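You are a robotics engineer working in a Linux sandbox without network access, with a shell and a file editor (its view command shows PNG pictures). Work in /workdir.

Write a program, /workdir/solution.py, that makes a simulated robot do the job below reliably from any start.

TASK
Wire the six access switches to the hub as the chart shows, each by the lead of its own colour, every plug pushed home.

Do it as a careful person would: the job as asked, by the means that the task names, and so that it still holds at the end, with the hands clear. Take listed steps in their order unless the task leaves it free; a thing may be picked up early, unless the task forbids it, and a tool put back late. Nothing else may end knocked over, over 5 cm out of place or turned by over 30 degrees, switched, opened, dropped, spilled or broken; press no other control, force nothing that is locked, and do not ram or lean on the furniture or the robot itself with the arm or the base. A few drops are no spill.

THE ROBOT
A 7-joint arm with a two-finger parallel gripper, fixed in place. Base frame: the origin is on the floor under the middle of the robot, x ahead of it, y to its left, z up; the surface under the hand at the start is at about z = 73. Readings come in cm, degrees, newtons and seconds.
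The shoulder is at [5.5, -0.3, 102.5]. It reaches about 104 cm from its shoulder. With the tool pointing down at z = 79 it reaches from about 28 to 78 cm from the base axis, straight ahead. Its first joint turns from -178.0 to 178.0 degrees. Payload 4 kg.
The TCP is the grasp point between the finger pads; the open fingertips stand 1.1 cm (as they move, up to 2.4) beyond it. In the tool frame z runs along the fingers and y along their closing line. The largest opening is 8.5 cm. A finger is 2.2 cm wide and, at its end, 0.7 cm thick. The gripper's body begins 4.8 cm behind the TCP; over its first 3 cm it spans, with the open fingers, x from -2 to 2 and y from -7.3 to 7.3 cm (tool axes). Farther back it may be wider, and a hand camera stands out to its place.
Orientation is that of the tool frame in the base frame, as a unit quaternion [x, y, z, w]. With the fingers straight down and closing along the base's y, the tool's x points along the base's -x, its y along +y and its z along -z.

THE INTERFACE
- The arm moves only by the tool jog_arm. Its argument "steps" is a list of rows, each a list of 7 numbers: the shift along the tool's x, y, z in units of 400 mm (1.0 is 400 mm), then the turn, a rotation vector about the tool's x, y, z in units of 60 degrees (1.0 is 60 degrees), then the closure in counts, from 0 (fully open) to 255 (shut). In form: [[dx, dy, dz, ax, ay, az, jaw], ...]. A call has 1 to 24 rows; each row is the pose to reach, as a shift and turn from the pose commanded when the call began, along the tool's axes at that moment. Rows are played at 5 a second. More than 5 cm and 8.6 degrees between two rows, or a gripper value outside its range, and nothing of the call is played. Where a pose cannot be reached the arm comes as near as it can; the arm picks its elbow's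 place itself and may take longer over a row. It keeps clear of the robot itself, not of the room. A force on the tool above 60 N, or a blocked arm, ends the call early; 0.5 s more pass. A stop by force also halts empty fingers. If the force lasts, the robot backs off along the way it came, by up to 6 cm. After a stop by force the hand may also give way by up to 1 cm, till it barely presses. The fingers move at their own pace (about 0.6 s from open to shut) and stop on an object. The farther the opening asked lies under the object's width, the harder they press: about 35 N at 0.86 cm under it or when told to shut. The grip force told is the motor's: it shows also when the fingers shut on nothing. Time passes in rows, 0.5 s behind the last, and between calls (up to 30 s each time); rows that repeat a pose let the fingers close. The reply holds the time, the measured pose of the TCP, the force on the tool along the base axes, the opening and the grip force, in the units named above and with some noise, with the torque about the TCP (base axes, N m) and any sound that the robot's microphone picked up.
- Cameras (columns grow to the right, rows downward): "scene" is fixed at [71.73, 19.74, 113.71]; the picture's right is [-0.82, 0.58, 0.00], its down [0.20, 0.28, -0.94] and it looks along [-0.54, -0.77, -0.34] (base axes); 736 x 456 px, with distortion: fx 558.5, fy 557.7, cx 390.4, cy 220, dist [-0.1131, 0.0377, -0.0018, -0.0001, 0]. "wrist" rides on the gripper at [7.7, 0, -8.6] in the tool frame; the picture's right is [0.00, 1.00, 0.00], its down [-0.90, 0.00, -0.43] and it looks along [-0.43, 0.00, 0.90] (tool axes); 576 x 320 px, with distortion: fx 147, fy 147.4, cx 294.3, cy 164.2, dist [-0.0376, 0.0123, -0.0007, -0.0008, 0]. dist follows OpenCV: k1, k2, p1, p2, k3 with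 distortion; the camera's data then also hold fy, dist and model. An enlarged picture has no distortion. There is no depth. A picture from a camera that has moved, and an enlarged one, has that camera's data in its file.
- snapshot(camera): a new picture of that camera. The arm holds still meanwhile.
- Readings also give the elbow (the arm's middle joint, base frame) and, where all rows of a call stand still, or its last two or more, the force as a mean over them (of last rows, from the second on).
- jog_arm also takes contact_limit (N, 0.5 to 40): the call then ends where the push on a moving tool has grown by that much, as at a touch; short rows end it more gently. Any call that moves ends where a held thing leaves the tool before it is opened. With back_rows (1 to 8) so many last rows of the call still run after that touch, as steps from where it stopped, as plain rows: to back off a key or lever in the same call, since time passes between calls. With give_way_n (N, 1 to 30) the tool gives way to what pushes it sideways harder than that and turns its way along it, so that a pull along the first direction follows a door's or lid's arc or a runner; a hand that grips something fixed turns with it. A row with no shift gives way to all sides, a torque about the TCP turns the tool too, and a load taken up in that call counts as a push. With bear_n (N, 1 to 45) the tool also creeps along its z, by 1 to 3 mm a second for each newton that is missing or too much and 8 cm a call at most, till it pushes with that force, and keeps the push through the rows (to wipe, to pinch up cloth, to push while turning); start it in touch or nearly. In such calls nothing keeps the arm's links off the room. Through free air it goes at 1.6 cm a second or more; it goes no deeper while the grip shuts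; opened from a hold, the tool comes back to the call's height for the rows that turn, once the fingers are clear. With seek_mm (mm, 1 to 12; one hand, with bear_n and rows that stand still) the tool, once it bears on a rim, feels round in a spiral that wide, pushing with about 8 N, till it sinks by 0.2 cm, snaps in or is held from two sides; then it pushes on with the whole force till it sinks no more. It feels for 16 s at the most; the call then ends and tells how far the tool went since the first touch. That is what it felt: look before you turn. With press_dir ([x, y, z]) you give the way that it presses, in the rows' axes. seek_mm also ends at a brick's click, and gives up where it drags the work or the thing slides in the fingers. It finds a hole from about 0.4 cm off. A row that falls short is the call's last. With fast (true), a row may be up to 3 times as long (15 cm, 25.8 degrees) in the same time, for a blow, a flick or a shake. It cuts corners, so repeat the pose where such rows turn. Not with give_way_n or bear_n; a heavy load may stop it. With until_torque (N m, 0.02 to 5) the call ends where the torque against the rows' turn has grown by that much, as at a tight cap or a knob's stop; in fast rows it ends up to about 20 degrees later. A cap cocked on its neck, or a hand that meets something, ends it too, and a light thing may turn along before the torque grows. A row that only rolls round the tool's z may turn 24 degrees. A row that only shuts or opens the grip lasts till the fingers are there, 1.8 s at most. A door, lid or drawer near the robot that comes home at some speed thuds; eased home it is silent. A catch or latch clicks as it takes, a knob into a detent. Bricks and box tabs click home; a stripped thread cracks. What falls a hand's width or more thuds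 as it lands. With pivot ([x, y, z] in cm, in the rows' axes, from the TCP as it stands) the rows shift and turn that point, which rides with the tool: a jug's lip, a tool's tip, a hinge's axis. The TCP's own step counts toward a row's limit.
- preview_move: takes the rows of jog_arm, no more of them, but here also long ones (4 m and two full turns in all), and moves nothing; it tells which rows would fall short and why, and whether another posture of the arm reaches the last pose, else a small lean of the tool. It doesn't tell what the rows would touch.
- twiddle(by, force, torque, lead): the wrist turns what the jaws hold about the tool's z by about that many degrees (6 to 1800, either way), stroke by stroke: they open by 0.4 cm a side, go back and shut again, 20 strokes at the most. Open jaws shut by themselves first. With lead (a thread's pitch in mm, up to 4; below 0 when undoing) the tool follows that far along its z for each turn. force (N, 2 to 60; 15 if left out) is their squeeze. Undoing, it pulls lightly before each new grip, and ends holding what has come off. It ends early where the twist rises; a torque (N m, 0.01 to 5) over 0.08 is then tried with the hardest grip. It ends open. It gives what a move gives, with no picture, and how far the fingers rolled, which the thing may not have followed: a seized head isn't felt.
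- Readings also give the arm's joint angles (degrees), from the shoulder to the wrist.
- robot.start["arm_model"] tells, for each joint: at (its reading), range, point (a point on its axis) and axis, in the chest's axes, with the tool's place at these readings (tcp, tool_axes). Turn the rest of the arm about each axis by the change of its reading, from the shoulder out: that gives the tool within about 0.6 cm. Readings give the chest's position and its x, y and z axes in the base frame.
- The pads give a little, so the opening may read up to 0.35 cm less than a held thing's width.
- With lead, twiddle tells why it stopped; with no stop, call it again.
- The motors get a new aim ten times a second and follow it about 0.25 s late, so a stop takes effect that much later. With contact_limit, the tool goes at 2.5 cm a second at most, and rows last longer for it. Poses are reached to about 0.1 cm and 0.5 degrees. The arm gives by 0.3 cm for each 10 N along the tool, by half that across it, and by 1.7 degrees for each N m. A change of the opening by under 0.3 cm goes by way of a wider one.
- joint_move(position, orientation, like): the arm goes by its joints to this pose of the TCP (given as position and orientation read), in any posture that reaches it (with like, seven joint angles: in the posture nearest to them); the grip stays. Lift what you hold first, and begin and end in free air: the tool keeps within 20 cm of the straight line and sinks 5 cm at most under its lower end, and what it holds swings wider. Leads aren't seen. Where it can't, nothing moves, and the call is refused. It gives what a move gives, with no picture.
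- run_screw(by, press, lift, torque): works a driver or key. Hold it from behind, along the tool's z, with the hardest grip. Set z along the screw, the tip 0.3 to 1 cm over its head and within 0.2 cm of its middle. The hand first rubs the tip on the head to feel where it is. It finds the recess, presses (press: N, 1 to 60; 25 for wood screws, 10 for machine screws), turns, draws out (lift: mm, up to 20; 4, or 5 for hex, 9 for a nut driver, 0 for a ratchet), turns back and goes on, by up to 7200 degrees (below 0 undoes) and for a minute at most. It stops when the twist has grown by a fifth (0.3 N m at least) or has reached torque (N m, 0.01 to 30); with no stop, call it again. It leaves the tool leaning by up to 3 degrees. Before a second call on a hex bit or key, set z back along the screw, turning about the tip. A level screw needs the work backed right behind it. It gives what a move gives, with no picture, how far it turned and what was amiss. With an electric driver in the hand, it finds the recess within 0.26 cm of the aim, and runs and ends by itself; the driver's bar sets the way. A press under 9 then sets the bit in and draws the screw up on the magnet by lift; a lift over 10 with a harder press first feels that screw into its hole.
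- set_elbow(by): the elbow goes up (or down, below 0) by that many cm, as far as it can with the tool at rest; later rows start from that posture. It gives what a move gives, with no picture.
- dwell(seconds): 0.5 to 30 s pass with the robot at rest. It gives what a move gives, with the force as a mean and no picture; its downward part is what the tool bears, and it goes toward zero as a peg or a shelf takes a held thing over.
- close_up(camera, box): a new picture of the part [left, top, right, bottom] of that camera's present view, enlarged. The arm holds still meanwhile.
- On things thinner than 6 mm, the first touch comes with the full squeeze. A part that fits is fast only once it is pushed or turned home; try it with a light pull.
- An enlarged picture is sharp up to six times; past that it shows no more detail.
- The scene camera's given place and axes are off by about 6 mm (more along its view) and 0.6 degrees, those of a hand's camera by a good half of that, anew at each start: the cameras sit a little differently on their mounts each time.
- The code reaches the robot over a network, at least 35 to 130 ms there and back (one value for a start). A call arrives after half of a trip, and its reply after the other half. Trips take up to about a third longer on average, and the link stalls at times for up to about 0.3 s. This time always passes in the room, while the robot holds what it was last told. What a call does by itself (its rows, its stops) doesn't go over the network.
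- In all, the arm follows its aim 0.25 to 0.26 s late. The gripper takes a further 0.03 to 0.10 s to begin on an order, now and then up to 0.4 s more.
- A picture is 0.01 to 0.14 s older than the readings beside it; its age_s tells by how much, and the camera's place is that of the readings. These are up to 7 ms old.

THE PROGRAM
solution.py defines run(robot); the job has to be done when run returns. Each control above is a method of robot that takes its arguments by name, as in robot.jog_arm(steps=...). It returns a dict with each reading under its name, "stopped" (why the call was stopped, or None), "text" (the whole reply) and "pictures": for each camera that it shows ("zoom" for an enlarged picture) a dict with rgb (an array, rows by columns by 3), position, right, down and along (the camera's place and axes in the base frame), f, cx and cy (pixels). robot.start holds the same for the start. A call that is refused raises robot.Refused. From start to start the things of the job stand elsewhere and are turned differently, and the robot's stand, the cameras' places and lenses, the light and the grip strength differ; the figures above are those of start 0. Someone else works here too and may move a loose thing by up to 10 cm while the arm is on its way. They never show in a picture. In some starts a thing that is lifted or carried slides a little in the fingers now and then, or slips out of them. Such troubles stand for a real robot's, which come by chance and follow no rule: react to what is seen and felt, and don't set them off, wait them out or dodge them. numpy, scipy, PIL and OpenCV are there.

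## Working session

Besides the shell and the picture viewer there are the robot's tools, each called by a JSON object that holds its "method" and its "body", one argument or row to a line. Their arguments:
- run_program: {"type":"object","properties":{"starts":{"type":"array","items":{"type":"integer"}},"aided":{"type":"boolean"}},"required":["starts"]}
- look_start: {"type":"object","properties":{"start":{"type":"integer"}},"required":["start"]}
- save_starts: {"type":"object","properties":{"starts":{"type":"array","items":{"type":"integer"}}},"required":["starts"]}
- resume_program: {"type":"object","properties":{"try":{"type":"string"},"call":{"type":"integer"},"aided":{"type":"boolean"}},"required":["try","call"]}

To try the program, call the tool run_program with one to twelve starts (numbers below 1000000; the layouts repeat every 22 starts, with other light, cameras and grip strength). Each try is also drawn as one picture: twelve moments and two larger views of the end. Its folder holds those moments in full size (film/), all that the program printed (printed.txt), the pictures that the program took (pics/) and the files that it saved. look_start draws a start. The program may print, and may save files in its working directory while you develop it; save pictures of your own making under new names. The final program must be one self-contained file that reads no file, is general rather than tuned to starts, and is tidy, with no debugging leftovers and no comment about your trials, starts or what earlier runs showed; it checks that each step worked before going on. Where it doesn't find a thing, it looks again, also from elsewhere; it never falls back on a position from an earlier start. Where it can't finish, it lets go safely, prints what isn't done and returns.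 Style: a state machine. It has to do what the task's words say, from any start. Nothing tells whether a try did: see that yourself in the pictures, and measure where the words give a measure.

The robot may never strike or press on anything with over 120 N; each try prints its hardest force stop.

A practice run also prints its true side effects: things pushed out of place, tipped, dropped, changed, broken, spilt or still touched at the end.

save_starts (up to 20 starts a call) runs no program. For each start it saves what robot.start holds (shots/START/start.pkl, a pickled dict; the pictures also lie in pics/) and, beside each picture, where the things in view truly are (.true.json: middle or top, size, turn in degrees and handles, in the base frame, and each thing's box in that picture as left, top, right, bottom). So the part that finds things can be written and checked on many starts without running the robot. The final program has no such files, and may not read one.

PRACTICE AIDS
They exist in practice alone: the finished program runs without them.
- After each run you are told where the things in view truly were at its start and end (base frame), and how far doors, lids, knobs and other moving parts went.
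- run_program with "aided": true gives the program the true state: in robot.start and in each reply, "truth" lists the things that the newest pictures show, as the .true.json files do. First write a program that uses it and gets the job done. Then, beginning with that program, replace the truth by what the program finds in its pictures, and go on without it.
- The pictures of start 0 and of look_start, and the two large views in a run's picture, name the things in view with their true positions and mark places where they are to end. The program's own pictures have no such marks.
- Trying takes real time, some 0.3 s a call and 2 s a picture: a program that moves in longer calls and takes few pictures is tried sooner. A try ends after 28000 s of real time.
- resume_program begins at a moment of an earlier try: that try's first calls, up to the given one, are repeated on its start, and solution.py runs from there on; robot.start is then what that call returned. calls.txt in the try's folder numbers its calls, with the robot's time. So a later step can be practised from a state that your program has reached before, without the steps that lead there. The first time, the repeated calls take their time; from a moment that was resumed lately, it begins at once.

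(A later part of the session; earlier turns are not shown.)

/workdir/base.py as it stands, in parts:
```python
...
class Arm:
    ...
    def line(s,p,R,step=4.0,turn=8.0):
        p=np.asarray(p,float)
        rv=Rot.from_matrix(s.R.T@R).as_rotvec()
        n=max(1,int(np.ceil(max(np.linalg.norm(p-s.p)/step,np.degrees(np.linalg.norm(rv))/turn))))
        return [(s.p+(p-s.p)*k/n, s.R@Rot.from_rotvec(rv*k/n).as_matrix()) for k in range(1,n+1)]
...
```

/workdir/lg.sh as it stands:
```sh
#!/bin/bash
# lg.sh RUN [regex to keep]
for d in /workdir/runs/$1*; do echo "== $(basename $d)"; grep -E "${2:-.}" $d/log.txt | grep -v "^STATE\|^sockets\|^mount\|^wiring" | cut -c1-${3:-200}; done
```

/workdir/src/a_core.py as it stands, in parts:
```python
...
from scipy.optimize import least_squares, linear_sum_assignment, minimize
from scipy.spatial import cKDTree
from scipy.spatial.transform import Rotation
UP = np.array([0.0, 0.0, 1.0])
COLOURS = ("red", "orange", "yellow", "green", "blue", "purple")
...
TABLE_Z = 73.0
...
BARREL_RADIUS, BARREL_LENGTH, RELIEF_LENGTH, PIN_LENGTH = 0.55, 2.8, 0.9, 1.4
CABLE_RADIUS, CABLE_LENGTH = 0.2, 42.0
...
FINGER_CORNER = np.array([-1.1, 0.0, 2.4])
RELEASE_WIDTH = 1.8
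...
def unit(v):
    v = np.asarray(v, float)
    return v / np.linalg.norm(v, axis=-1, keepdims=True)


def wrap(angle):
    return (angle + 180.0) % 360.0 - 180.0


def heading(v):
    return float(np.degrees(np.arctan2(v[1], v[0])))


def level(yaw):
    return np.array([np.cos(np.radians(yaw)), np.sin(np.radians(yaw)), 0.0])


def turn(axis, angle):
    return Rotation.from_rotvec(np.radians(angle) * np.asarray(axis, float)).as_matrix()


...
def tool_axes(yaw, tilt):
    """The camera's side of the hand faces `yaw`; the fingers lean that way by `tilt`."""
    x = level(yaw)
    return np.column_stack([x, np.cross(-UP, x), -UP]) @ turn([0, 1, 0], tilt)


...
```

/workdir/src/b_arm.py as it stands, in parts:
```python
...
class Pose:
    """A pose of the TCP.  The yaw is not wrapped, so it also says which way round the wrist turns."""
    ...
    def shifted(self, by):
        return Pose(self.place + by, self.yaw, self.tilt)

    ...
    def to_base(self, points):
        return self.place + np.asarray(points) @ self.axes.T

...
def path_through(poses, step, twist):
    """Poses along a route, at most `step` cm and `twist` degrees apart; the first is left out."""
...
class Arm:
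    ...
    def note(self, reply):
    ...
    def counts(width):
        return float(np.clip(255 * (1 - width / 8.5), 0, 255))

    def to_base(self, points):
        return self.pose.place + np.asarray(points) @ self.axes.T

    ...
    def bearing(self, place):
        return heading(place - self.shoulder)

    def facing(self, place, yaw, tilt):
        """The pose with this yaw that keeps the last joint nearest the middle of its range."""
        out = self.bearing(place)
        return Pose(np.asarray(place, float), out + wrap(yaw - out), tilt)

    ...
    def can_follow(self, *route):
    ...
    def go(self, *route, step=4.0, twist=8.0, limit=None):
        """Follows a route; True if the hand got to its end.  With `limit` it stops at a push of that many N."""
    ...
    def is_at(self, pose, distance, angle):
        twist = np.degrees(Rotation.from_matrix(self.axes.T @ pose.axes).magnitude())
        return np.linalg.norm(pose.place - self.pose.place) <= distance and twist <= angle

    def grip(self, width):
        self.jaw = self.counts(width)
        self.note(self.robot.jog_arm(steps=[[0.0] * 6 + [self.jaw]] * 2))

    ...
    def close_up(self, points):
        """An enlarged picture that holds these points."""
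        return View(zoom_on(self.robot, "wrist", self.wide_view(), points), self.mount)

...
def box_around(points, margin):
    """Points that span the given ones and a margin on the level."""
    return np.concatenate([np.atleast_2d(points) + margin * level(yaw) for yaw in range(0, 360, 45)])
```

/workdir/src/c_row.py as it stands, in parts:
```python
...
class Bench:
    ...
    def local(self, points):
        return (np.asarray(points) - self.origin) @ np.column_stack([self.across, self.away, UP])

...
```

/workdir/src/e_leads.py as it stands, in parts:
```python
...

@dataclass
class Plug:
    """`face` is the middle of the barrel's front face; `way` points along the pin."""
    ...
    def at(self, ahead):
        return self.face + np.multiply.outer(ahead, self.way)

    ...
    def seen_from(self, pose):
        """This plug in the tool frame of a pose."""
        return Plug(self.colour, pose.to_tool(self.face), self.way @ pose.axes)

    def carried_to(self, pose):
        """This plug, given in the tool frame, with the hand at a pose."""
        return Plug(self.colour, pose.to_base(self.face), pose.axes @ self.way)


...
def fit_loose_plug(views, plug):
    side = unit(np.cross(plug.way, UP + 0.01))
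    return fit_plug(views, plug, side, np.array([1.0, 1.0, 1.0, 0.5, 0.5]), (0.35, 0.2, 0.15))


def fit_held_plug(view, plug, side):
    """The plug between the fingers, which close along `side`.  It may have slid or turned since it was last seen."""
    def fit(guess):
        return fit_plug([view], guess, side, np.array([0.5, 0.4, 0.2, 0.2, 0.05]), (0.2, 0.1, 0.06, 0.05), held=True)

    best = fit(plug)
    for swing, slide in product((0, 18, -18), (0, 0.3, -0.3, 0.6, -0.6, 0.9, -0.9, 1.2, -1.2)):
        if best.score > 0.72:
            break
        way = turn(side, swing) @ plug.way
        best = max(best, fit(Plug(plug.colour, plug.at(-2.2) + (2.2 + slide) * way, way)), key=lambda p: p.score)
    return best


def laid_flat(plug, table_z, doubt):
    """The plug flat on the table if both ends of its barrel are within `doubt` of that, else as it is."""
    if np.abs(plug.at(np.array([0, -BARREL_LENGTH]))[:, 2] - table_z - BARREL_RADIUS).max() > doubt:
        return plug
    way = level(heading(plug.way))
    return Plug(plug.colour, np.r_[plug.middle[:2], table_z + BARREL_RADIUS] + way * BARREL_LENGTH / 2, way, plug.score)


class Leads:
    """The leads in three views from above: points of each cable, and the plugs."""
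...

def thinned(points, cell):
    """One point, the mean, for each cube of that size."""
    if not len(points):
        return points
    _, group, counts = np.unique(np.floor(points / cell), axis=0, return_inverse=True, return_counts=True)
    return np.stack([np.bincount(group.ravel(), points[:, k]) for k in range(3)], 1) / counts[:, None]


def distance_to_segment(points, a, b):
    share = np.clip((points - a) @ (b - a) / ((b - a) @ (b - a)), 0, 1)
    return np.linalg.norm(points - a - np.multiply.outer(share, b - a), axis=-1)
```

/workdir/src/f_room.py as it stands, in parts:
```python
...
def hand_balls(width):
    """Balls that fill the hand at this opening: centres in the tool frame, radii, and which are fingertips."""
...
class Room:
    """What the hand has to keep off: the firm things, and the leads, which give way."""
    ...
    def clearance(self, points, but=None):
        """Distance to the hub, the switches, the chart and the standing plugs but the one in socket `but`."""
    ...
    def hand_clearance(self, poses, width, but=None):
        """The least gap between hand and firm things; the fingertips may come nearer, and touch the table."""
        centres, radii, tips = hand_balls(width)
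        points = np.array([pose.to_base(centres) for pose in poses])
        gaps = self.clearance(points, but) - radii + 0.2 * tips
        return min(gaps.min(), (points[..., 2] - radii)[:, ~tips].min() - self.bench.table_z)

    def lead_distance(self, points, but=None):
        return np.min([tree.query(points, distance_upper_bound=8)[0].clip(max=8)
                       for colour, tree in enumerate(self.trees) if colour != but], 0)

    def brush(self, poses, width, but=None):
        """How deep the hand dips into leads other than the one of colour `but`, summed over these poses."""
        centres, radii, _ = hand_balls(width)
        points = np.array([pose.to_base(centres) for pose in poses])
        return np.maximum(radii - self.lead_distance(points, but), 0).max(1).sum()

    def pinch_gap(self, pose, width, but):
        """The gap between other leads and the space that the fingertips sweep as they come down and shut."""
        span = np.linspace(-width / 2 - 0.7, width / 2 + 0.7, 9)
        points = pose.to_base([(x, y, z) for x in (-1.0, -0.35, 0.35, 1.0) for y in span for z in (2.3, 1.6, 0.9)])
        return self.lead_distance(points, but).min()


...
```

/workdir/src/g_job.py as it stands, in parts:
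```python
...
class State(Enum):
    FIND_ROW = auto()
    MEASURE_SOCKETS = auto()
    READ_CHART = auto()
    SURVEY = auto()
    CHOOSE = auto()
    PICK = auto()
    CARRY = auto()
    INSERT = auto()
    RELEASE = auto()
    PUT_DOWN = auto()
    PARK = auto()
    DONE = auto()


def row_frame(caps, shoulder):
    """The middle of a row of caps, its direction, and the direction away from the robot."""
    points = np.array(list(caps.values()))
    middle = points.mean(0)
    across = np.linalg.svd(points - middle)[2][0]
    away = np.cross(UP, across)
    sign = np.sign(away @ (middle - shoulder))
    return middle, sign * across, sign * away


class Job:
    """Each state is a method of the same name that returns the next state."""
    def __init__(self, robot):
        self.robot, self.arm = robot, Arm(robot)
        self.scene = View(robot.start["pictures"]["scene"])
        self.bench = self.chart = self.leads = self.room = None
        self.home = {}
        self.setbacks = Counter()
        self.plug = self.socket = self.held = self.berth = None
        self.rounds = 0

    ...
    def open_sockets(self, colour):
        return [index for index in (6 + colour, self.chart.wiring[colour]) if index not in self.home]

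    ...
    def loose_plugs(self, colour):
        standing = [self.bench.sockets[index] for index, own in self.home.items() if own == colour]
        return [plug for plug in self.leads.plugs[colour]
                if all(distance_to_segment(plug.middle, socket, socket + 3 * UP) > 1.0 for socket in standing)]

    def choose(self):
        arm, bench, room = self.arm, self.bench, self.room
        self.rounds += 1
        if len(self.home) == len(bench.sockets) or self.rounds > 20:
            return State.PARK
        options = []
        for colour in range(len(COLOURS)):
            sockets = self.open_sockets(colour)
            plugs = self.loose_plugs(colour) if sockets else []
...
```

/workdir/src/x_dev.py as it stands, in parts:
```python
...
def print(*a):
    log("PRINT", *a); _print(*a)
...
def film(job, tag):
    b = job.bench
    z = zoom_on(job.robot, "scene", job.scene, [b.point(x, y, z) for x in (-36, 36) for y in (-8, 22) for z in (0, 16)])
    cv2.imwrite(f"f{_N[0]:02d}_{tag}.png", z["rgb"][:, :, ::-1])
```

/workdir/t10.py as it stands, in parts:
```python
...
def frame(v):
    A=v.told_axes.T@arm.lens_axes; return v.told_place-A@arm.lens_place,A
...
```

```bash
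cd /workdir && ./lg.sh 011 "released|gripped" | paste - - | cut -c1-170; grep -n "jog_arm" runs/011_start0/calls.txt | sed -n '38,46p' | cut -c1-260
```

```text
== 011_start0	gripped 1.14 [0.54 0.03 3.54] [0.641 0.005 0.768] [-0.4   0.79  3.4 ] [-0.04 -0.06  0.02]
released False 1.78 [ 0.2  0.1 -0.3]	gripped 1.11 [ 0.56 -0.12  3.57] [ 0.645 -0.004  0.764] [ 0.05 -0.47  0.8 ] [ 0.05 -0.1   0.04]
released True 1.83 [ 0.4 -0.3  0.3]	gripped 1.06 [ 0.58 -0.04  3.57] [0.644 0.002 0.765] [ 0.23 -0.25  0.92] [-0.05  0.01  0.02]
released True 1.82 [-0.9 -0.6  0.6]	gripped 1.07 [ 0.73 -0.04  3.45] [ 0.721 -0.003  0.693] [ 0.08  0.   -0.1 ] [-0.01 -0.06  0.04]
released True 1.84 [0.1 0.4 0.1]	gripped 1.09 [ 0.66 -0.08  3.65] [ 0.64  -0.001  0.768] [-0.7   0.45  0.62] [-0.04 -0.11 -0.  ]
released True 1.85 [-0.4 -0.1  0.4]	gripped 1.05 [ 0.58 -0.08  3.62] [ 0.641 -0.002  0.767] [-0.34  0.31  1.48] [-0.07  0.04  0.04]
released False 1.82 [ 1.1 -0.2 -0.3]	gripped 1.09 [ 0.61 -0.11  3.61] [0.64  0.001 0.769] [ 0.2  -0.55  0.44] [ 0.06 -0.11  0.01]
released True 1.82 [ 0.4  0.4 -0.7]	gripped 1.08 [ 0.61 -0.04  3.63] [ 0.64  -0.     0.768] [0.3  0.17 0.45] [-0.02  0.06  0.02]
released False 1.76 [0.  0.1 0. ]	== 011_start6
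gripped 1.08 [ 0.51 -0.11  3.51] [0.646 0.001 0.764] [-0.38 -0.2   0.62] [-0.12 -0.11  0.04]	released False 1.82 [-0.5  0.6 -0.5]
gripped 1.06 [ 0.6  -0.    3.63] [ 0.645 -0.     0.764] [0.28 0.05 0.29] [-0.22 -0.18  0.05]	== 011_start7
gripped 1.06 [ 0.65 -0.03  3.72] [0.639 0.001 0.769] [-0.51  0.46  4.26] [-0.06 -0.14  0.04]	released False 1.72 [-0.2  0.5 -0.5]
gripped 1.07 [0.71 0.09 3.57] [ 0.641 -0.004  0.768] [-0.18  0.    0.3 ] [ 0.11  0.05 -0.09]	released False 1.75 [0.8 0.5 0.6]
gripped 1.1 [ 0.62 -0.01  3.65] [ 0.646 -0.005  0.763] [-0.46  0.28  0.51] [-0.04 -0.03  0.05]	released False 1.76 [-0.2 -0.1 -0.1]
gripped 1.11 [ 0.8  -0.03  3.87] [ 0.645 -0.002  0.764] [ 0.32 -0.27  0.26] [0.01 0.09 0.05]	released False 1.76 [ 0.5 -0.4 -0.2]
gripped 1.1 [0.63 0.09 3.68] [ 0.641 -0.003  0.767] [-0.48  0.7   3.52] [0.14 0.02 0.04]	released True 1.83 [-0.5  1.1  0.3]
gripped 1.08 [0.64 0.06 3.64] [ 0.649 -0.003  0.761] [-0.23 -0.01  0.56] [-0.07  0.04  0.04]	released False 1.76 [1.  0.  0.7]
gripped 1.07 [ 0.62 -0.09  3.68] [0.637 0.001 0.771] [0.21 0.42 2.17] [-0.    0.14  0.03]	released False 1.86 [ 0.2 -0.4 -0.1]
gripped 1.08 [0.59 0.   3.65] [ 0.641 -0.001  0.768] [0.06 0.4  0.7 ] [-0.04 -0.01  0.05]	
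84:84 81.2 s jog_arm
85:85 82.7 s jog_arm
86:86 83.4 s jog_arm
87:87 84.2 s jog_arm
88:88 84.9 s jog_arm
89:89 85.7 s jog_arm
90:90 86.4 s jog_arm
91:91 87.2 s jog_arm
92:92 88.7 s jog_arm
```

```bash
cd /workdir && python3 - <<'EOF'
s=open('src/f_room.py').read()
a=s.index("@dataclass\nclass Grasp")
s=s[:a].rstrip('\n')+'''


# ---------------------------------------------------------------- planning

def plan_route(arm, chart, goal, height):
    """Waypoints up to `height`, across and down to a pose, eased to stay within reach and off the chart."""
    ends = (arm.pose, goal)
    lifted = [pose.shifted(np.clip(height - pose.place[2], 0, 5) * UP) for pose in ends]
    high = [pose.shifted(max(height - pose.place[2], 0) * UP) for pose in ends]
    centres, radii, _ = hand_balls(arm.width)
    changes = np.array(list(product((0, -15, 15, -30, 30, -45, 45), (0, -4, -9, 5))))
    sizes = changes / (45, 10)
    steps = ((sizes[:, None] - sizes) ** 2).sum(2)
    totals, routes = steps[0], [[lifted[0]]] * len(changes)
    for straight in [high[0], *path_through(high, 12, 25)]:
        poses = [Pose(straight.place + out * level(arm.bearing(straight.place)), straight.yaw, straight.tilt + lean)
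                 for lean, out in changes]
        costs = np.array([30 * max(arm.strain(pose) - 0.6, 0) ** 2 + max(abs(pose.tilt) - 55, 0) for pose in poses])
        if chart:
            gaps = chart.clearance(np.array([pose.to_base(centres) for pose in poses])) - radii
            costs += 3 * np.maximum(2.5 - gaps.min(1), 0)
        through = totals[:, None] + 0.5 * steps
        routes = [routes[before] + [pose] for before, pose in zip(through.argmin(0), poses)]
        totals = through.min(0) + costs + 0.1 * steps[0]
    return routes[(totals + steps[0]).argmin()] + [lifted[1], goal]


@dataclass
class Grasp:
    """A pose of the hand, its opening, how hard it is to get there, and the plug as it will sit in the tool frame."""
    pose: Pose
    width: float
    cost: float
    held: Plug = None


def tip_corner(tilt):
    """The fingertips' lower corner in the tool frame."""
    return FINGER_CORNER * [np.clip(tilt / 20, -1, 1), 1, 1]


def reach_cost(arm, room, pose, width, colour):
    """What it takes to bring the open fingers down to a pose on a lead; inf if they can't get there."""
    descent = [pose.shifted(height * UP) for height in (0, 1.5, 4, 8)]
    strain = max(arm.strain(pose), arm.strain(descent[-1]))
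    if strain >= 1:
        return np.inf
    firm = room.hand_clearance(descent, width)
    gap = room.pinch_gap(pose, width, colour) if firm > 0.3 else 0
    if gap < 0.12:
        return np.inf
    return 2 * strain ** 2 + max(0.8 - firm, 0) + 8 * max(0.45 - gap, 0) + 0.3 * room.brush(descent, width, colour)


def plan_grasp(arm, room, plug):
    """The best way to take a loose plug so that it can be plugged in, or None.

    The fingers lie at `angle` to the plug, their lower corner `behind` its face and flush with its underside.
    They may come `skew` to it, as they turn it into line when they shut.
    """
    def choice_cost(choice):
        skew, angle, behind, play = choice
        return abs(skew) / 20 + abs(angle - 40) / 15 + abs(behind - 2.1) + 0.6 * (1.4 - play)

    best = None
    for choice in sorted(product((0, 12, -12, 24, -24, 36, -36), (40, 46, 33), (2.1, 1.8, 2.35), (1.4, 0.9, 0.55)),
                         key=choice_cost):
        if best and choice_cost(choice) > best.cost - 0.1:
            break
        skew, angle, behind, play = choice
        yaw, tilt = heading(plug.way) + skew, 90 + plug.pitch - angle
        width = (2 * BARREL_RADIUS + 2.2 * abs(np.sin(np.radians(skew)))) / np.cos(np.radians(skew)) + play
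        held = Plug(plug.colour, np.zeros(3), turn([0, 1, 0], angle) @ UP)
        held.face = FINGER_CORNER + behind * held.way + BARREL_RADIUS * np.cross([0, 1, 0], held.way)
        axes = tool_axes(yaw, tilt)
        place = plug.at(-behind) - axes @ held.at(-behind)
        place[2] += max(room.bench.table_z - (place + axes @ tip_corner(tilt))[2], 0)
        pose = arm.facing(place, yaw, tilt)
        cost = choice_cost(choice) + reach_cost(arm, room, pose, width, plug.colour)
        if cost < (best.cost if best else np.inf):
            best = Grasp(pose, width, cost, held)
    return best


def plan_pinch(arm, room, colour, line, tried):
    """The best way to take a lead by its cable near the start of `line`, or None; `tried` are places to shun."""
    lengths = np.r_[0, np.cumsum(np.linalg.norm(np.diff(line, axis=0), axis=1))]
    best = None
    for index in range(1, len(line) - 1):
        point, way = line[index], unit(line[index - 1] - line[index + 1])
        if abs(way[2]) > 0.75 or room.clearance(point) < 0.3:
            continue
        base = lengths[index] / 5 + 3 * sum(np.linalg.norm(point - place) < 2 for place in tried)
        for skew, tilt, width, flip in product((0, 25, -25, 45, -45), (25, 45, 0, -25), (2.2, 1.3), (0, 180)):
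            cost = base + abs(skew) / 30 + abs(tilt - 25) / 60 + 0.5 * (2.2 - width) + flip / 360
            if best and cost > best.cost - 0.1:
                continue
            yaw, width = heading(way) + skew + flip, width + abs(skew) / 30
            corner = np.r_[point[:2], max(point[2] - 0.9, room.bench.table_z)]
            pose = arm.facing(corner - tool_axes(yaw, tilt) @ tip_corner(tilt), yaw, tilt)
            cost += reach_cost(arm, room, pose, width, colour)
            if cost < (best.cost if best else np.inf):
                ahead = min(lengths[index], 6) + RELIEF_LENGTH + BARREL_LENGTH
                along = level(yaw + flip)
                best = Grasp(pose, width, cost, Plug(colour, corner + 0.4 * UP + ahead * along, along).seen_from(pose))
    return best


def plan_laying(arm, room, held, anchor):
    """Where to lay a held plug so that it is easy to take again, or None; `anchor` is its lead's other end."""
    bench, now = room.bench, held.carried_to(arm)
    tilt = float(np.clip(wrap(90 * np.sign(held.way[0]) - np.degrees(np.arctan2(held.way[0], held.way[2]))), -30, 50))
    options = []
    for across, away, lean in product(range(-36, 37, 4), range(10, 27, 2), (0, 30, -30, 150, -150, 180)):
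        way = level(heading(bench.across) + lean)
        plug = Plug(held.colour, bench.point(across, away, BARREL_RADIUS) + way * BARREL_LENGTH / 2, way)
        cost = np.linalg.norm(plug.middle - now.middle) / 30 + abs(away - 16) / 10 + abs(way @ bench.away)
        cost += 1 - way[:2] @ unit(now.way[:2])
        if anchor is not None:
            span = plug.tail - anchor
            cost += 2 * (1 - unit(span) @ way) + abs(np.linalg.norm(span) - 26) / 8
            if np.linalg.norm(span) > CABLE_LENGTH - 9:
                continue
        room_around = room.lead_distance(plug.at(np.arange(-6.0, 2.0)), held.colour).min()
        options.append((cost + 2 * max(2.5 - room_around, 0), plug))
    for _, plug in sorted(options, key=lambda option: option[0])[:60]:
        yaw = heading(plug.way) + (180 if held.way[0] < 0 else 0)
        place = plug.middle - tool_axes(yaw, tilt) @ held.middle
        lowest = (np.array([tip_corner(tilt), held.face, held.at(-BARREL_LENGTH)]) @ tool_axes(yaw, tilt)[2]) \\
            - [0, BARREL_RADIUS, BARREL_RADIUS]
        pose = arm.facing(np.r_[place[:2], bench.table_z - lowest.min()], yaw, tilt)
        if reach_cost(arm, room, pose, 3.0, held.colour) < 2:
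            grasp = plan_grasp(arm, room, plug)
            if grasp and grasp.cost < 2:
                return pose
    return None


def plugging_pose(arm, socket, held, yaw):
    """The hand that has the plug `held` (in the tool frame) home in the socket."""
    tilt = -float(np.degrees(np.arctan2(held.way[0], held.way[2])))
    return arm.facing(socket - tool_axes(yaw, tilt) @ held.face, yaw, tilt)


def plan_plugging(arm, room, index, held, easy_yaw):
    """Ways to stand over a socket with a plug, the best first; the cable is least twisted at `easy_yaw`."""
    options = []
    for lean in range(-180, 180, 15):
        pose = plugging_pose(arm, room.bench.sockets[index], held, heading(room.bench.away) + lean)
        sweep = [pose.shifted(height * UP) for height in (0, 2, 5)]
        sweep += [pose.shifted(-back * pose.axes[:, 2]) for back in (2, 5)]
        strain = max(arm.strain(step) for step in sweep)
        firm = room.hand_clearance(sweep, RELEASE_WIDTH, but=index) if strain < 1 else 0
        if firm > 0.3:
            cost = 2 * strain ** 2 + (lean / 90) ** 2 + abs(pose.yaw - easy_yaw) / 120 + max(1.0 - firm, 0) \\
                + 0.25 * room.brush(sweep, RELEASE_WIDTH, held.colour)
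            options.append(Grasp(pose, RELEASE_WIDTH, cost, held))
    return sorted(options, key=lambda option: option.cost)
'''
open('src/f_room.py','w').write(s)

s=open('src/e_leads.py').read()
s=s.replace('''def thinned(points, cell):''','''def trace_cable(points, start, reverse=False):
    """The middle line of a cable's points, in steps of about 1 cm, from `start` to the far end or the other way."""
    nodes = thinned(points, 0.6)
    if len(nodes) < 5:
        return np.empty((0, 3))
    gaps = np.linalg.norm(nodes[:, None] - nodes, axis=2)
    lengths, before = dijkstra(np.where(gaps < 5, gaps + 2 * np.maximum(gaps - 1.2, 0), 0), return_predecessors=True,
                               indices=np.linalg.norm(nodes - start, axis=1).argmin())
    node, path = np.where(np.isfinite(lengths), lengths, -1).argmax(), []
    while node >= 0:
        middle = points[np.linalg.norm((points - nodes[node]) * [1, 1, 0.6], axis=1) < 0.8].mean(0)
        if not path or np.linalg.norm(middle - path[-1]) > 0.8:
            path.append(middle)
        node = before[node]
    return np.array(path if reverse else path[::-1])


def thinned(points, cell):''')
open('src/e_leads.py','w').write(s)
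s=open('src/a_core.py').read()
s=s.replace("from scipy.spatial import cKDTree","from scipy.sparse.csgraph import dijkstra\nfrom scipy.spatial import cKDTree")
open('src/a_core.py','w').write(s)
s=open('src/b_arm.py').read()
s=s.replace('''    def grip(self, width):''','''    def press(self, force, rows):
        """Creeps straight down, for the time of so many rows, till the hand bears on something with this force."""
        self.note(self.robot.jog_arm(steps=[[0.0] * 6 + [self.jaw]] * rows, bear_n=force,
                                     press_dir=(-self.axes[2]).tolist()))

    def grip(self, width):''')
open('src/b_arm.py','w').write(s)

s=open('src/g_job.py').read()
a=s.index("    def choose(self):")
s=s[:a]+'''    def anchor(self, colour, plug=None):
        """Where the other end of a lead is held by a socket, or None."""
        for index, own in self.home.items():
            if own == colour:
                return self.bench.sockets[index] + (BARREL_LENGTH + RELIEF_LENGTH) * UP
        return None

    def choose(self):
        arm, bench, room = self.arm, self.bench, self.room
        self.rounds += 1
        if len(self.home) == len(bench.sockets):
            return State.PARK
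        if self.rounds > 26:
            return State.PARK
        options = []
        for colour in range(len(COLOURS)):
            sockets = self.open_sockets(colour)
            if not sockets or not len(room.cables[colour]):
                continue
            order = 0.05 * np.mean(np.abs(bench.local(room.cables[colour])[:, 1])) + 1.5 * self.setbacks[colour] \\
                - 3 * (len(sockets) == 1)
            plugs = [laid_flat(plug, bench.table_z, 0.35) for plug in self.loose_plugs(colour)][:len(sockets)]
            grasps = [plan_grasp(arm, room, plug) for plug in plugs]
            for plug, grasp in zip(plugs, grasps):
                log("  plug", COLOURS[colour], bench.local(plug.middle).round(1), round(wrap(heading(plug.way) - heading(bench.across))), round(plug.pitch), round(plug.score, 2), grasp and (round(float(grasp.width), 1), round(float(grasp.cost), 2)))
                if grasp:
                    outward = np.sign(bench.local(bench.sockets[sockets[0]])[0]) * bench.across
                    to_hub = len(sockets) == 2 and (plug.middle - room.cables[colour].mean(0)) @ outward < 0
                    options.append((order + grasp.cost + 0.7 * to_hub, State.PICK, plug, sockets[int(to_hub)], grasp))
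            if not any(grasps):
                pinch = self.plan_shift(colour, plugs)
                log("  pinch", COLOURS[colour], pinch and (bench.local(pinch.pose.place).round(1), round(float(pinch.cost), 2)))
                if pinch:
                    options.append((order + pinch.cost + 5, State.PINCH, pinch.held, None, pinch))
        if not options:
            self.setbacks["survey"] += 1
            return State.SURVEY if self.setbacks["survey"] < 3 else State.PARK
        _, state, self.plug, self.socket, self.grasp = min(options, key=lambda option: option[0])
        log("chosen", state.name, COLOURS[self.plug.colour], bench.local(self.grasp.pose.place).round(1), "to", self.socket, "cost", round(self.grasp.cost, 2))
        return state

    def plan_shift(self, colour, plugs):
        """A way to take a lead by its cable near a loose end, to lay that end somewhere better."""
        points, anchor = self.room.cables[colour], self.anchor(colour)
        lines = [trace_cable(points[distance_to_segment(points, plug.face, plug.tail) > 1.0], plug.tail)
                 for plug in plugs]
        if not lines:
            lines = [trace_cable(points, points[0] if anchor is None else anchor, reverse=True)]
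        pinches = [plan_pinch(self.arm, self.room, colour, line[:22], self.pinched) for line in lines if len(line) > 2]
        return min(filter(None, pinches), key=lambda pinch: pinch.cost, default=None)

    # ------------------------------------------------------------ moving a plug

    def travel(self, goal, height=None):
        """Goes up, across above the leads, and down to a pose."""
        arm = self.arm
        if height is None:
            height = max(self.bench.table_z + 14, self.room.top + 5 if self.room else 0)
        done = arm.go(*plan_route(arm, self.chart, goal, height))
        if not done:
            log("TRAVEL FAILED", arm.stopped, arm.pose, goal, arm.joints, arm.strain(arm.pose))
        return done

    def steer(self, pose, point, tolerance):
        """Goes to a pose, and trims it till this point of the tool frame is where it should be."""
        arm = self.arm
        arm.go(pose, step=1.5)
        for count in range(10):
            miss = pose.to_base(point) - arm.to_base(point)
            if np.linalg.norm(miss * [1, 1, 0.4]) < tolerance:
                return True
            arm.go(arm.pose.shifted(0.8 * miss) if arm.is_at(pose, 1, 0.8) else pose)
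        return np.linalg.norm(miss) < 3 * tolerance

    def setback(self, why):
        print(f"{COLOURS[self.plug.colour]} lead: {why}")
        self.setbacks[self.plug.colour] += 1

    def look_at_plug(self, plug, grasp):
        """The plug as two close views from either side of it show it, or None."""
        arm, room = self.arm, self.room
        over = grasp.pose.shifted(8 * UP - 4 * level(grasp.pose.yaw))
        poses = [over.shifted(aside * level(over.yaw + 90)) for aside in (-7, -3.5, 0, 3.5, 7)]
        poses = [pose for pose in poses if arm.strain(pose) < 1 and room.hand_clearance([pose], grasp.width) > 0.8]
        poses = sorted(poses[:1] + poses[-1:], key=lambda pose: np.linalg.norm(pose.place - arm.pose.place))
        views = []
        for pose in poses or [grasp.pose.shifted(8 * UP)]:
            if not (arm.go(pose) if views else self.travel(pose)):
                return None
            views.append(arm.close_up(box_around([plug.face, plug.tail], 1.5)))
        found = fit_loose_plug(views, plug)
        log("refit", (found.middle - plug.middle).round(2), "z", round(found.middle[2] - self.bench.table_z, 2), "pitch", round(found.pitch, 1), "yaw", round(wrap(heading(found.way) - heading(plug.way)), 1), "fit", round(found.score, 2), len(poses))
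        return laid_flat(found, self.bench.table_z, 0.17) if found.score > 0.55 else None

    def take(self, grasp):
        """Brings the open fingers down on a lead and shuts them; False if something is in their way."""
        arm = self.arm
        if abs(arm.width - grasp.width) > 0.15:
            arm.grip(grasp.width)
        arm.go(grasp.pose.shifted(8 * UP), grasp.pose.shifted(3 * UP), step=2.5)
        if self.steer(grasp.pose.shifted(1.3 * UP), FINGER_CORNER, 0.1):
            arm.go(arm.pose.shifted((grasp.pose.place[2] - arm.pose.place[2] - 0.03) * UP), step=0.3, limit=3)
        log("down", (arm.pose.place - grasp.pose.place).round(2), "w", arm.width, round(grasp.width, 1), "tilt", round(grasp.pose.tilt), arm.force, bool(arm.stopped))
        if arm.pose.place[2] > grasp.pose.place[2] + 0.25:
            self.setback("something is in the fingers' way")
            return False
        arm.grip(0)
        return True

    def back_off(self, width):
        """Opens the fingers and draws them back."""
        arm = self.arm
        arm.grip(width)
        arm.go(arm.pose.shifted(5 * UP), step=1)
        return State.SURVEY

    def pick(self):
        arm = self.arm
        arm.jaw = arm.counts(self.grasp.width)
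        plug = self.look_at_plug(self.plug, self.grasp)
        grasp = plug and plan_grasp(arm, self.room, plug)
        if grasp is None:
            self.setback("the plug is not as it was seen")
            return State.SURVEY
        if not self.take(grasp):
            return self.back_off(grasp.width)
        self.held = grasp.held
        if abs(arm.width - 2 * BARREL_RADIUS) > 0.2:
            self.setback("the fingers did not shut on the plug alone")
            return self.back_off(grasp.width)
        self.measure_hold()
        arm.go(arm.pose.shifted(4 * UP), step=1)
        return State.CARRY

    def pinch(self):
        arm, grasp = self.arm, self.grasp
        arm.jaw = arm.counts(grasp.width)
        self.pinched.append(grasp.pose.to_base(tip_corner(grasp.pose.tilt)))
        if not self.travel(grasp.pose.shifted(8 * UP)) or not self.take(grasp):
            return self.back_off(grasp.width)
        log("pinched", arm.width)
        if arm.width < CABLE_RADIUS:
            self.setback("the fingers missed the cable")
            return self.back_off(grasp.width)
        self.held = grasp.held
        arm.go(arm.pose.shifted(4 * UP), step=1)
        return State.PUT_DOWN

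    def measure_hold(self):
        """Measures how the plug sits in the fingers; False if it isn't seen there."""
        arm = self.arm
        guess = self.held.carried_to(arm)
        plug = fit_held_plug(arm.close_up([guess.at(2.3), guess.at(-4.3)]), guess, arm.axes[:, 1])
        change, normal = plug.at(PIN_LENGTH) - guess.at(PIN_LENGTH), np.cross(arm.axes[:, 1], guess.way)  # dev
        log("hold", "tip", np.round([change @ guess.way, change @ normal, change @ arm.axes[:, 1]], 2), "tilt", np.degrees([plug.way @ normal, plug.way @ arm.axes[:, 1]]).round(1), "fit", round(plug.score, 2), "w", arm.width)
        if plug.score > 0.5:
            self.held = plug.seen_from(arm)
        return plug.score > 0.5

    def carry(self):
        arm, room = self.arm, self.room
        options = plan_plugging(arm, room, self.socket, self.held, arm.pose.yaw)
        height = self.bench.table_z + 16
        berth = next((option for option in options[:6] if arm.can_follow(
            *plan_route(arm, self.chart, option.pose.shifted(5 * UP), height), option.pose)), None)
        if berth is None:
            self.setback("there is no way to stand over its socket")
            return State.PUT_DOWN
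        self.berth = berth.pose
        log("berth lean", round(wrap(berth.pose.yaw - heading(self.bench.away))), "cost", round(berth.cost, 2), "turn", round(berth.pose.yaw - arm.pose.yaw), options.index(berth) if berth is not options[0] and False else "")
        arrived = self.travel(self.berth.shifted(5 * UP), height)
        if arm.width < 2 * BARREL_RADIUS - 0.3:
            self.setback("the plug slipped out")
            return self.back_off(3.0)
        return State.INSERT if arrived else State.PUT_DOWN

    def gap(self):
        """How far the held plug's face is above its socket."""
        return self.held.carried_to(self.arm).face[2] - self.bench.sockets[self.socket, 2]

    def find_hole(self):
        """Dabs the pin on the socket, then around it, till it sinks in."""
        arm, socket, yaw = self.arm, self.bench.sockets[self.socket], self.berth.yaw
        for ahead, aside in DABS:
            berth = plugging_pose(arm, socket + ahead * level(yaw) + aside * level(yaw + 90), self.held, yaw)
            tip = self.held.at(PIN_LENGTH)
            berth = berth.shifted(berth.to_base(self.held.face) - berth.to_base(tip) + 0.3 * UP)
            self.steer(berth, tip, 0.05)
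            arm.press(6, 8)
            log("dab", ahead, aside, round(self.gap(), 2), ((arm.to_base(tip) - socket) @ np.array([level(yaw), level(yaw + 90)]).T).round(2), arm.force)
            if self.gap() < PIN_LENGTH - 0.35:
                return True
            arm.go(arm.pose.shifted(0.6 * UP))
        return False

    def insert(self):
        arm = self.arm
        arm.heard = ""
        if not self.measure_hold():
            self.setback("the plug does not sit well in the fingers")
            return State.PUT_DOWN
        if self.find_hole():
            for force in (14, 22):
                arm.press(force, 8)
                log("push", round(self.gap(), 2), ((self.held.carried_to(arm).face - self.bench.sockets[self.socket]) @ np.array([level(self.berth.yaw), level(self.berth.yaw + 90)]).T).round(2), arm.force, arm.heard)
                if "snap" in arm.heard:
                    self.home[self.socket] = self.plug.colour
                    return State.RELEASE
        self.setback("the plug did not go in")
        film(self, "failed")
        arm.go(arm.pose.shifted(4 * UP), step=1)
        self.measure_hold()
        return State.PUT_DOWN

    def release(self):
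        arm = self.arm
        arm.grip(RELEASE_WIDTH)
        start = arm.pose.place  # dev
        free = arm.go(arm.pose.shifted(-6 * arm.axes[:, 2]), step=0.5, limit=5)
        log("released", free, round(np.linalg.norm(arm.pose.place - start), 2), arm.force, arm.stopped)
        film(self, "released")
        return State.SURVEY

    def put_down(self):
        arm = self.arm
        pose = plan_laying(arm, self.room, self.held, self.anchor(self.plug.colour))
        log("lay", pose and (self.bench.local(pose.place).round(1), round(wrap(pose.yaw - heading(self.bench.across))), round(pose.tilt)))
        if pose and self.travel(pose.shifted(2.5 * UP), self.bench.table_z + 12):
            arm.go(pose.shifted(0.1 * UP), step=0.4, limit=4)
        state = self.back_off(3.0)
        film(self, "laid")
        return state

    def park(self):
        arm = self.arm
        place = np.r_[(arm.shoulder + 45 * level(arm.bearing(arm.pose.place)))[:2], TABLE_Z + 30]
        arm.go(*plan_route(arm, self.chart, arm.facing(place, arm.bearing(place), 0), TABLE_Z + 24))
        log("home", sorted(self.home))
        print(f"{len(self.home)} home")
        return State.DONE


def run(robot):
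    Job(robot).run()
'''
s=s.replace("    PICK = auto()\n","    PICK = auto()\n    PINCH = auto()\n")
s=s.replace("self.plug = self.socket = self.held = self.berth = None","self.plug = self.socket = self.grasp = self.held = self.berth = None\n        self.pinched = []")
s=s.replace('''def row_frame(''','''# Where the pin is tried, along and across the hand's lean; the camera tells the first less well.
DABS = ((0, 0), (0.17, 0), (-0.17, 0), (0, 0.16), (0, -0.16), (0.34, 0), (-0.34, 0), (0.2, 0.16), (-0.2, -0.16),
        (0.2, -0.16), (-0.2, 0.16), (0.51, 0), (-0.51, 0))


def row_frame(''')
s=s.replace(', options.index(berth) if berth is not options[0] and False else "")',')')
open('src/g_job.py','w').write(s)
s=open('src/e_leads.py').read()
s=s.replace('''        best = max(best, fit(Plug(plug.colour, plug.at(-2.2) + (2.2 + slide) * way, way)), key=lambda p: p.score)
''','''        other = fit(Plug(plug.colour, plug.at(-2.2) + (2.2 + slide) * way, way))
        if other.score > best.score + 0.08:
            best = other
''')
open('src/e_leads.py','w').write(s)
EOF
./build.sh
cat > t12.py <<'EOF'
from dev import *
log=print
for run,n in (('011_start0',1),('011_start7',1),('011_start7',8)):
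    arm,b,ch,vs,home=state(run,n); t=time.time(); L=Leads(vs,b,ch); room=Room(b,ch,set(home),L); print('leads',time.time()-t)
    j=Job.__new__(Job); j.arm,j.bench,j.chart,j.leads,j.room,j.home=arm,b,ch,L,room,home; j.setbacks=Counter(); j.rounds=0; j.pinched=[]
    t=time.time(); j.choose(); print(time.time()-t)
    t=time.time(); r=plan_route(arm,ch,j.grasp.pose,89); print(time.time()-t,len(r))
    t=time.time(); g=j.plan_shift(2,j.loose_plugs(2)); print(time.time()-t,g and (b.local(g.pose.place),g.pose.yaw,g.pose.tilt,g.cost))
    if g:
        arm.pose=g.pose; arm.axes=g.pose.axes
        t=time.time(); p=plan_laying(arm,room,g.held,None); print(time.time()-t,p and (b.local(p.place),p.yaw,p.tilt))
EOF
python3 t12.py
```

```text
leads 2.118058919906616Traceback (most recent call last):
  File "/workdir/t12.py", line 6, in <module>
    t=time.time(); j.choose(); print(time.time()-t)
                   ~~~~~~~~^^
  File "/workdir/src/g_job.py", line 190, in choose
    log("  plug", COLOURS[colour], bench.local(plug.middle).round(1), round(wrap(heading(plug.way) - heading(bench.across))), round(plug.pitch), round(plug.score, 2), grasp and (round(float(grasp.width), 1), round(float(grasp.cost), 2)))
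    ^^^
NameError: name 'log' is not defined
```

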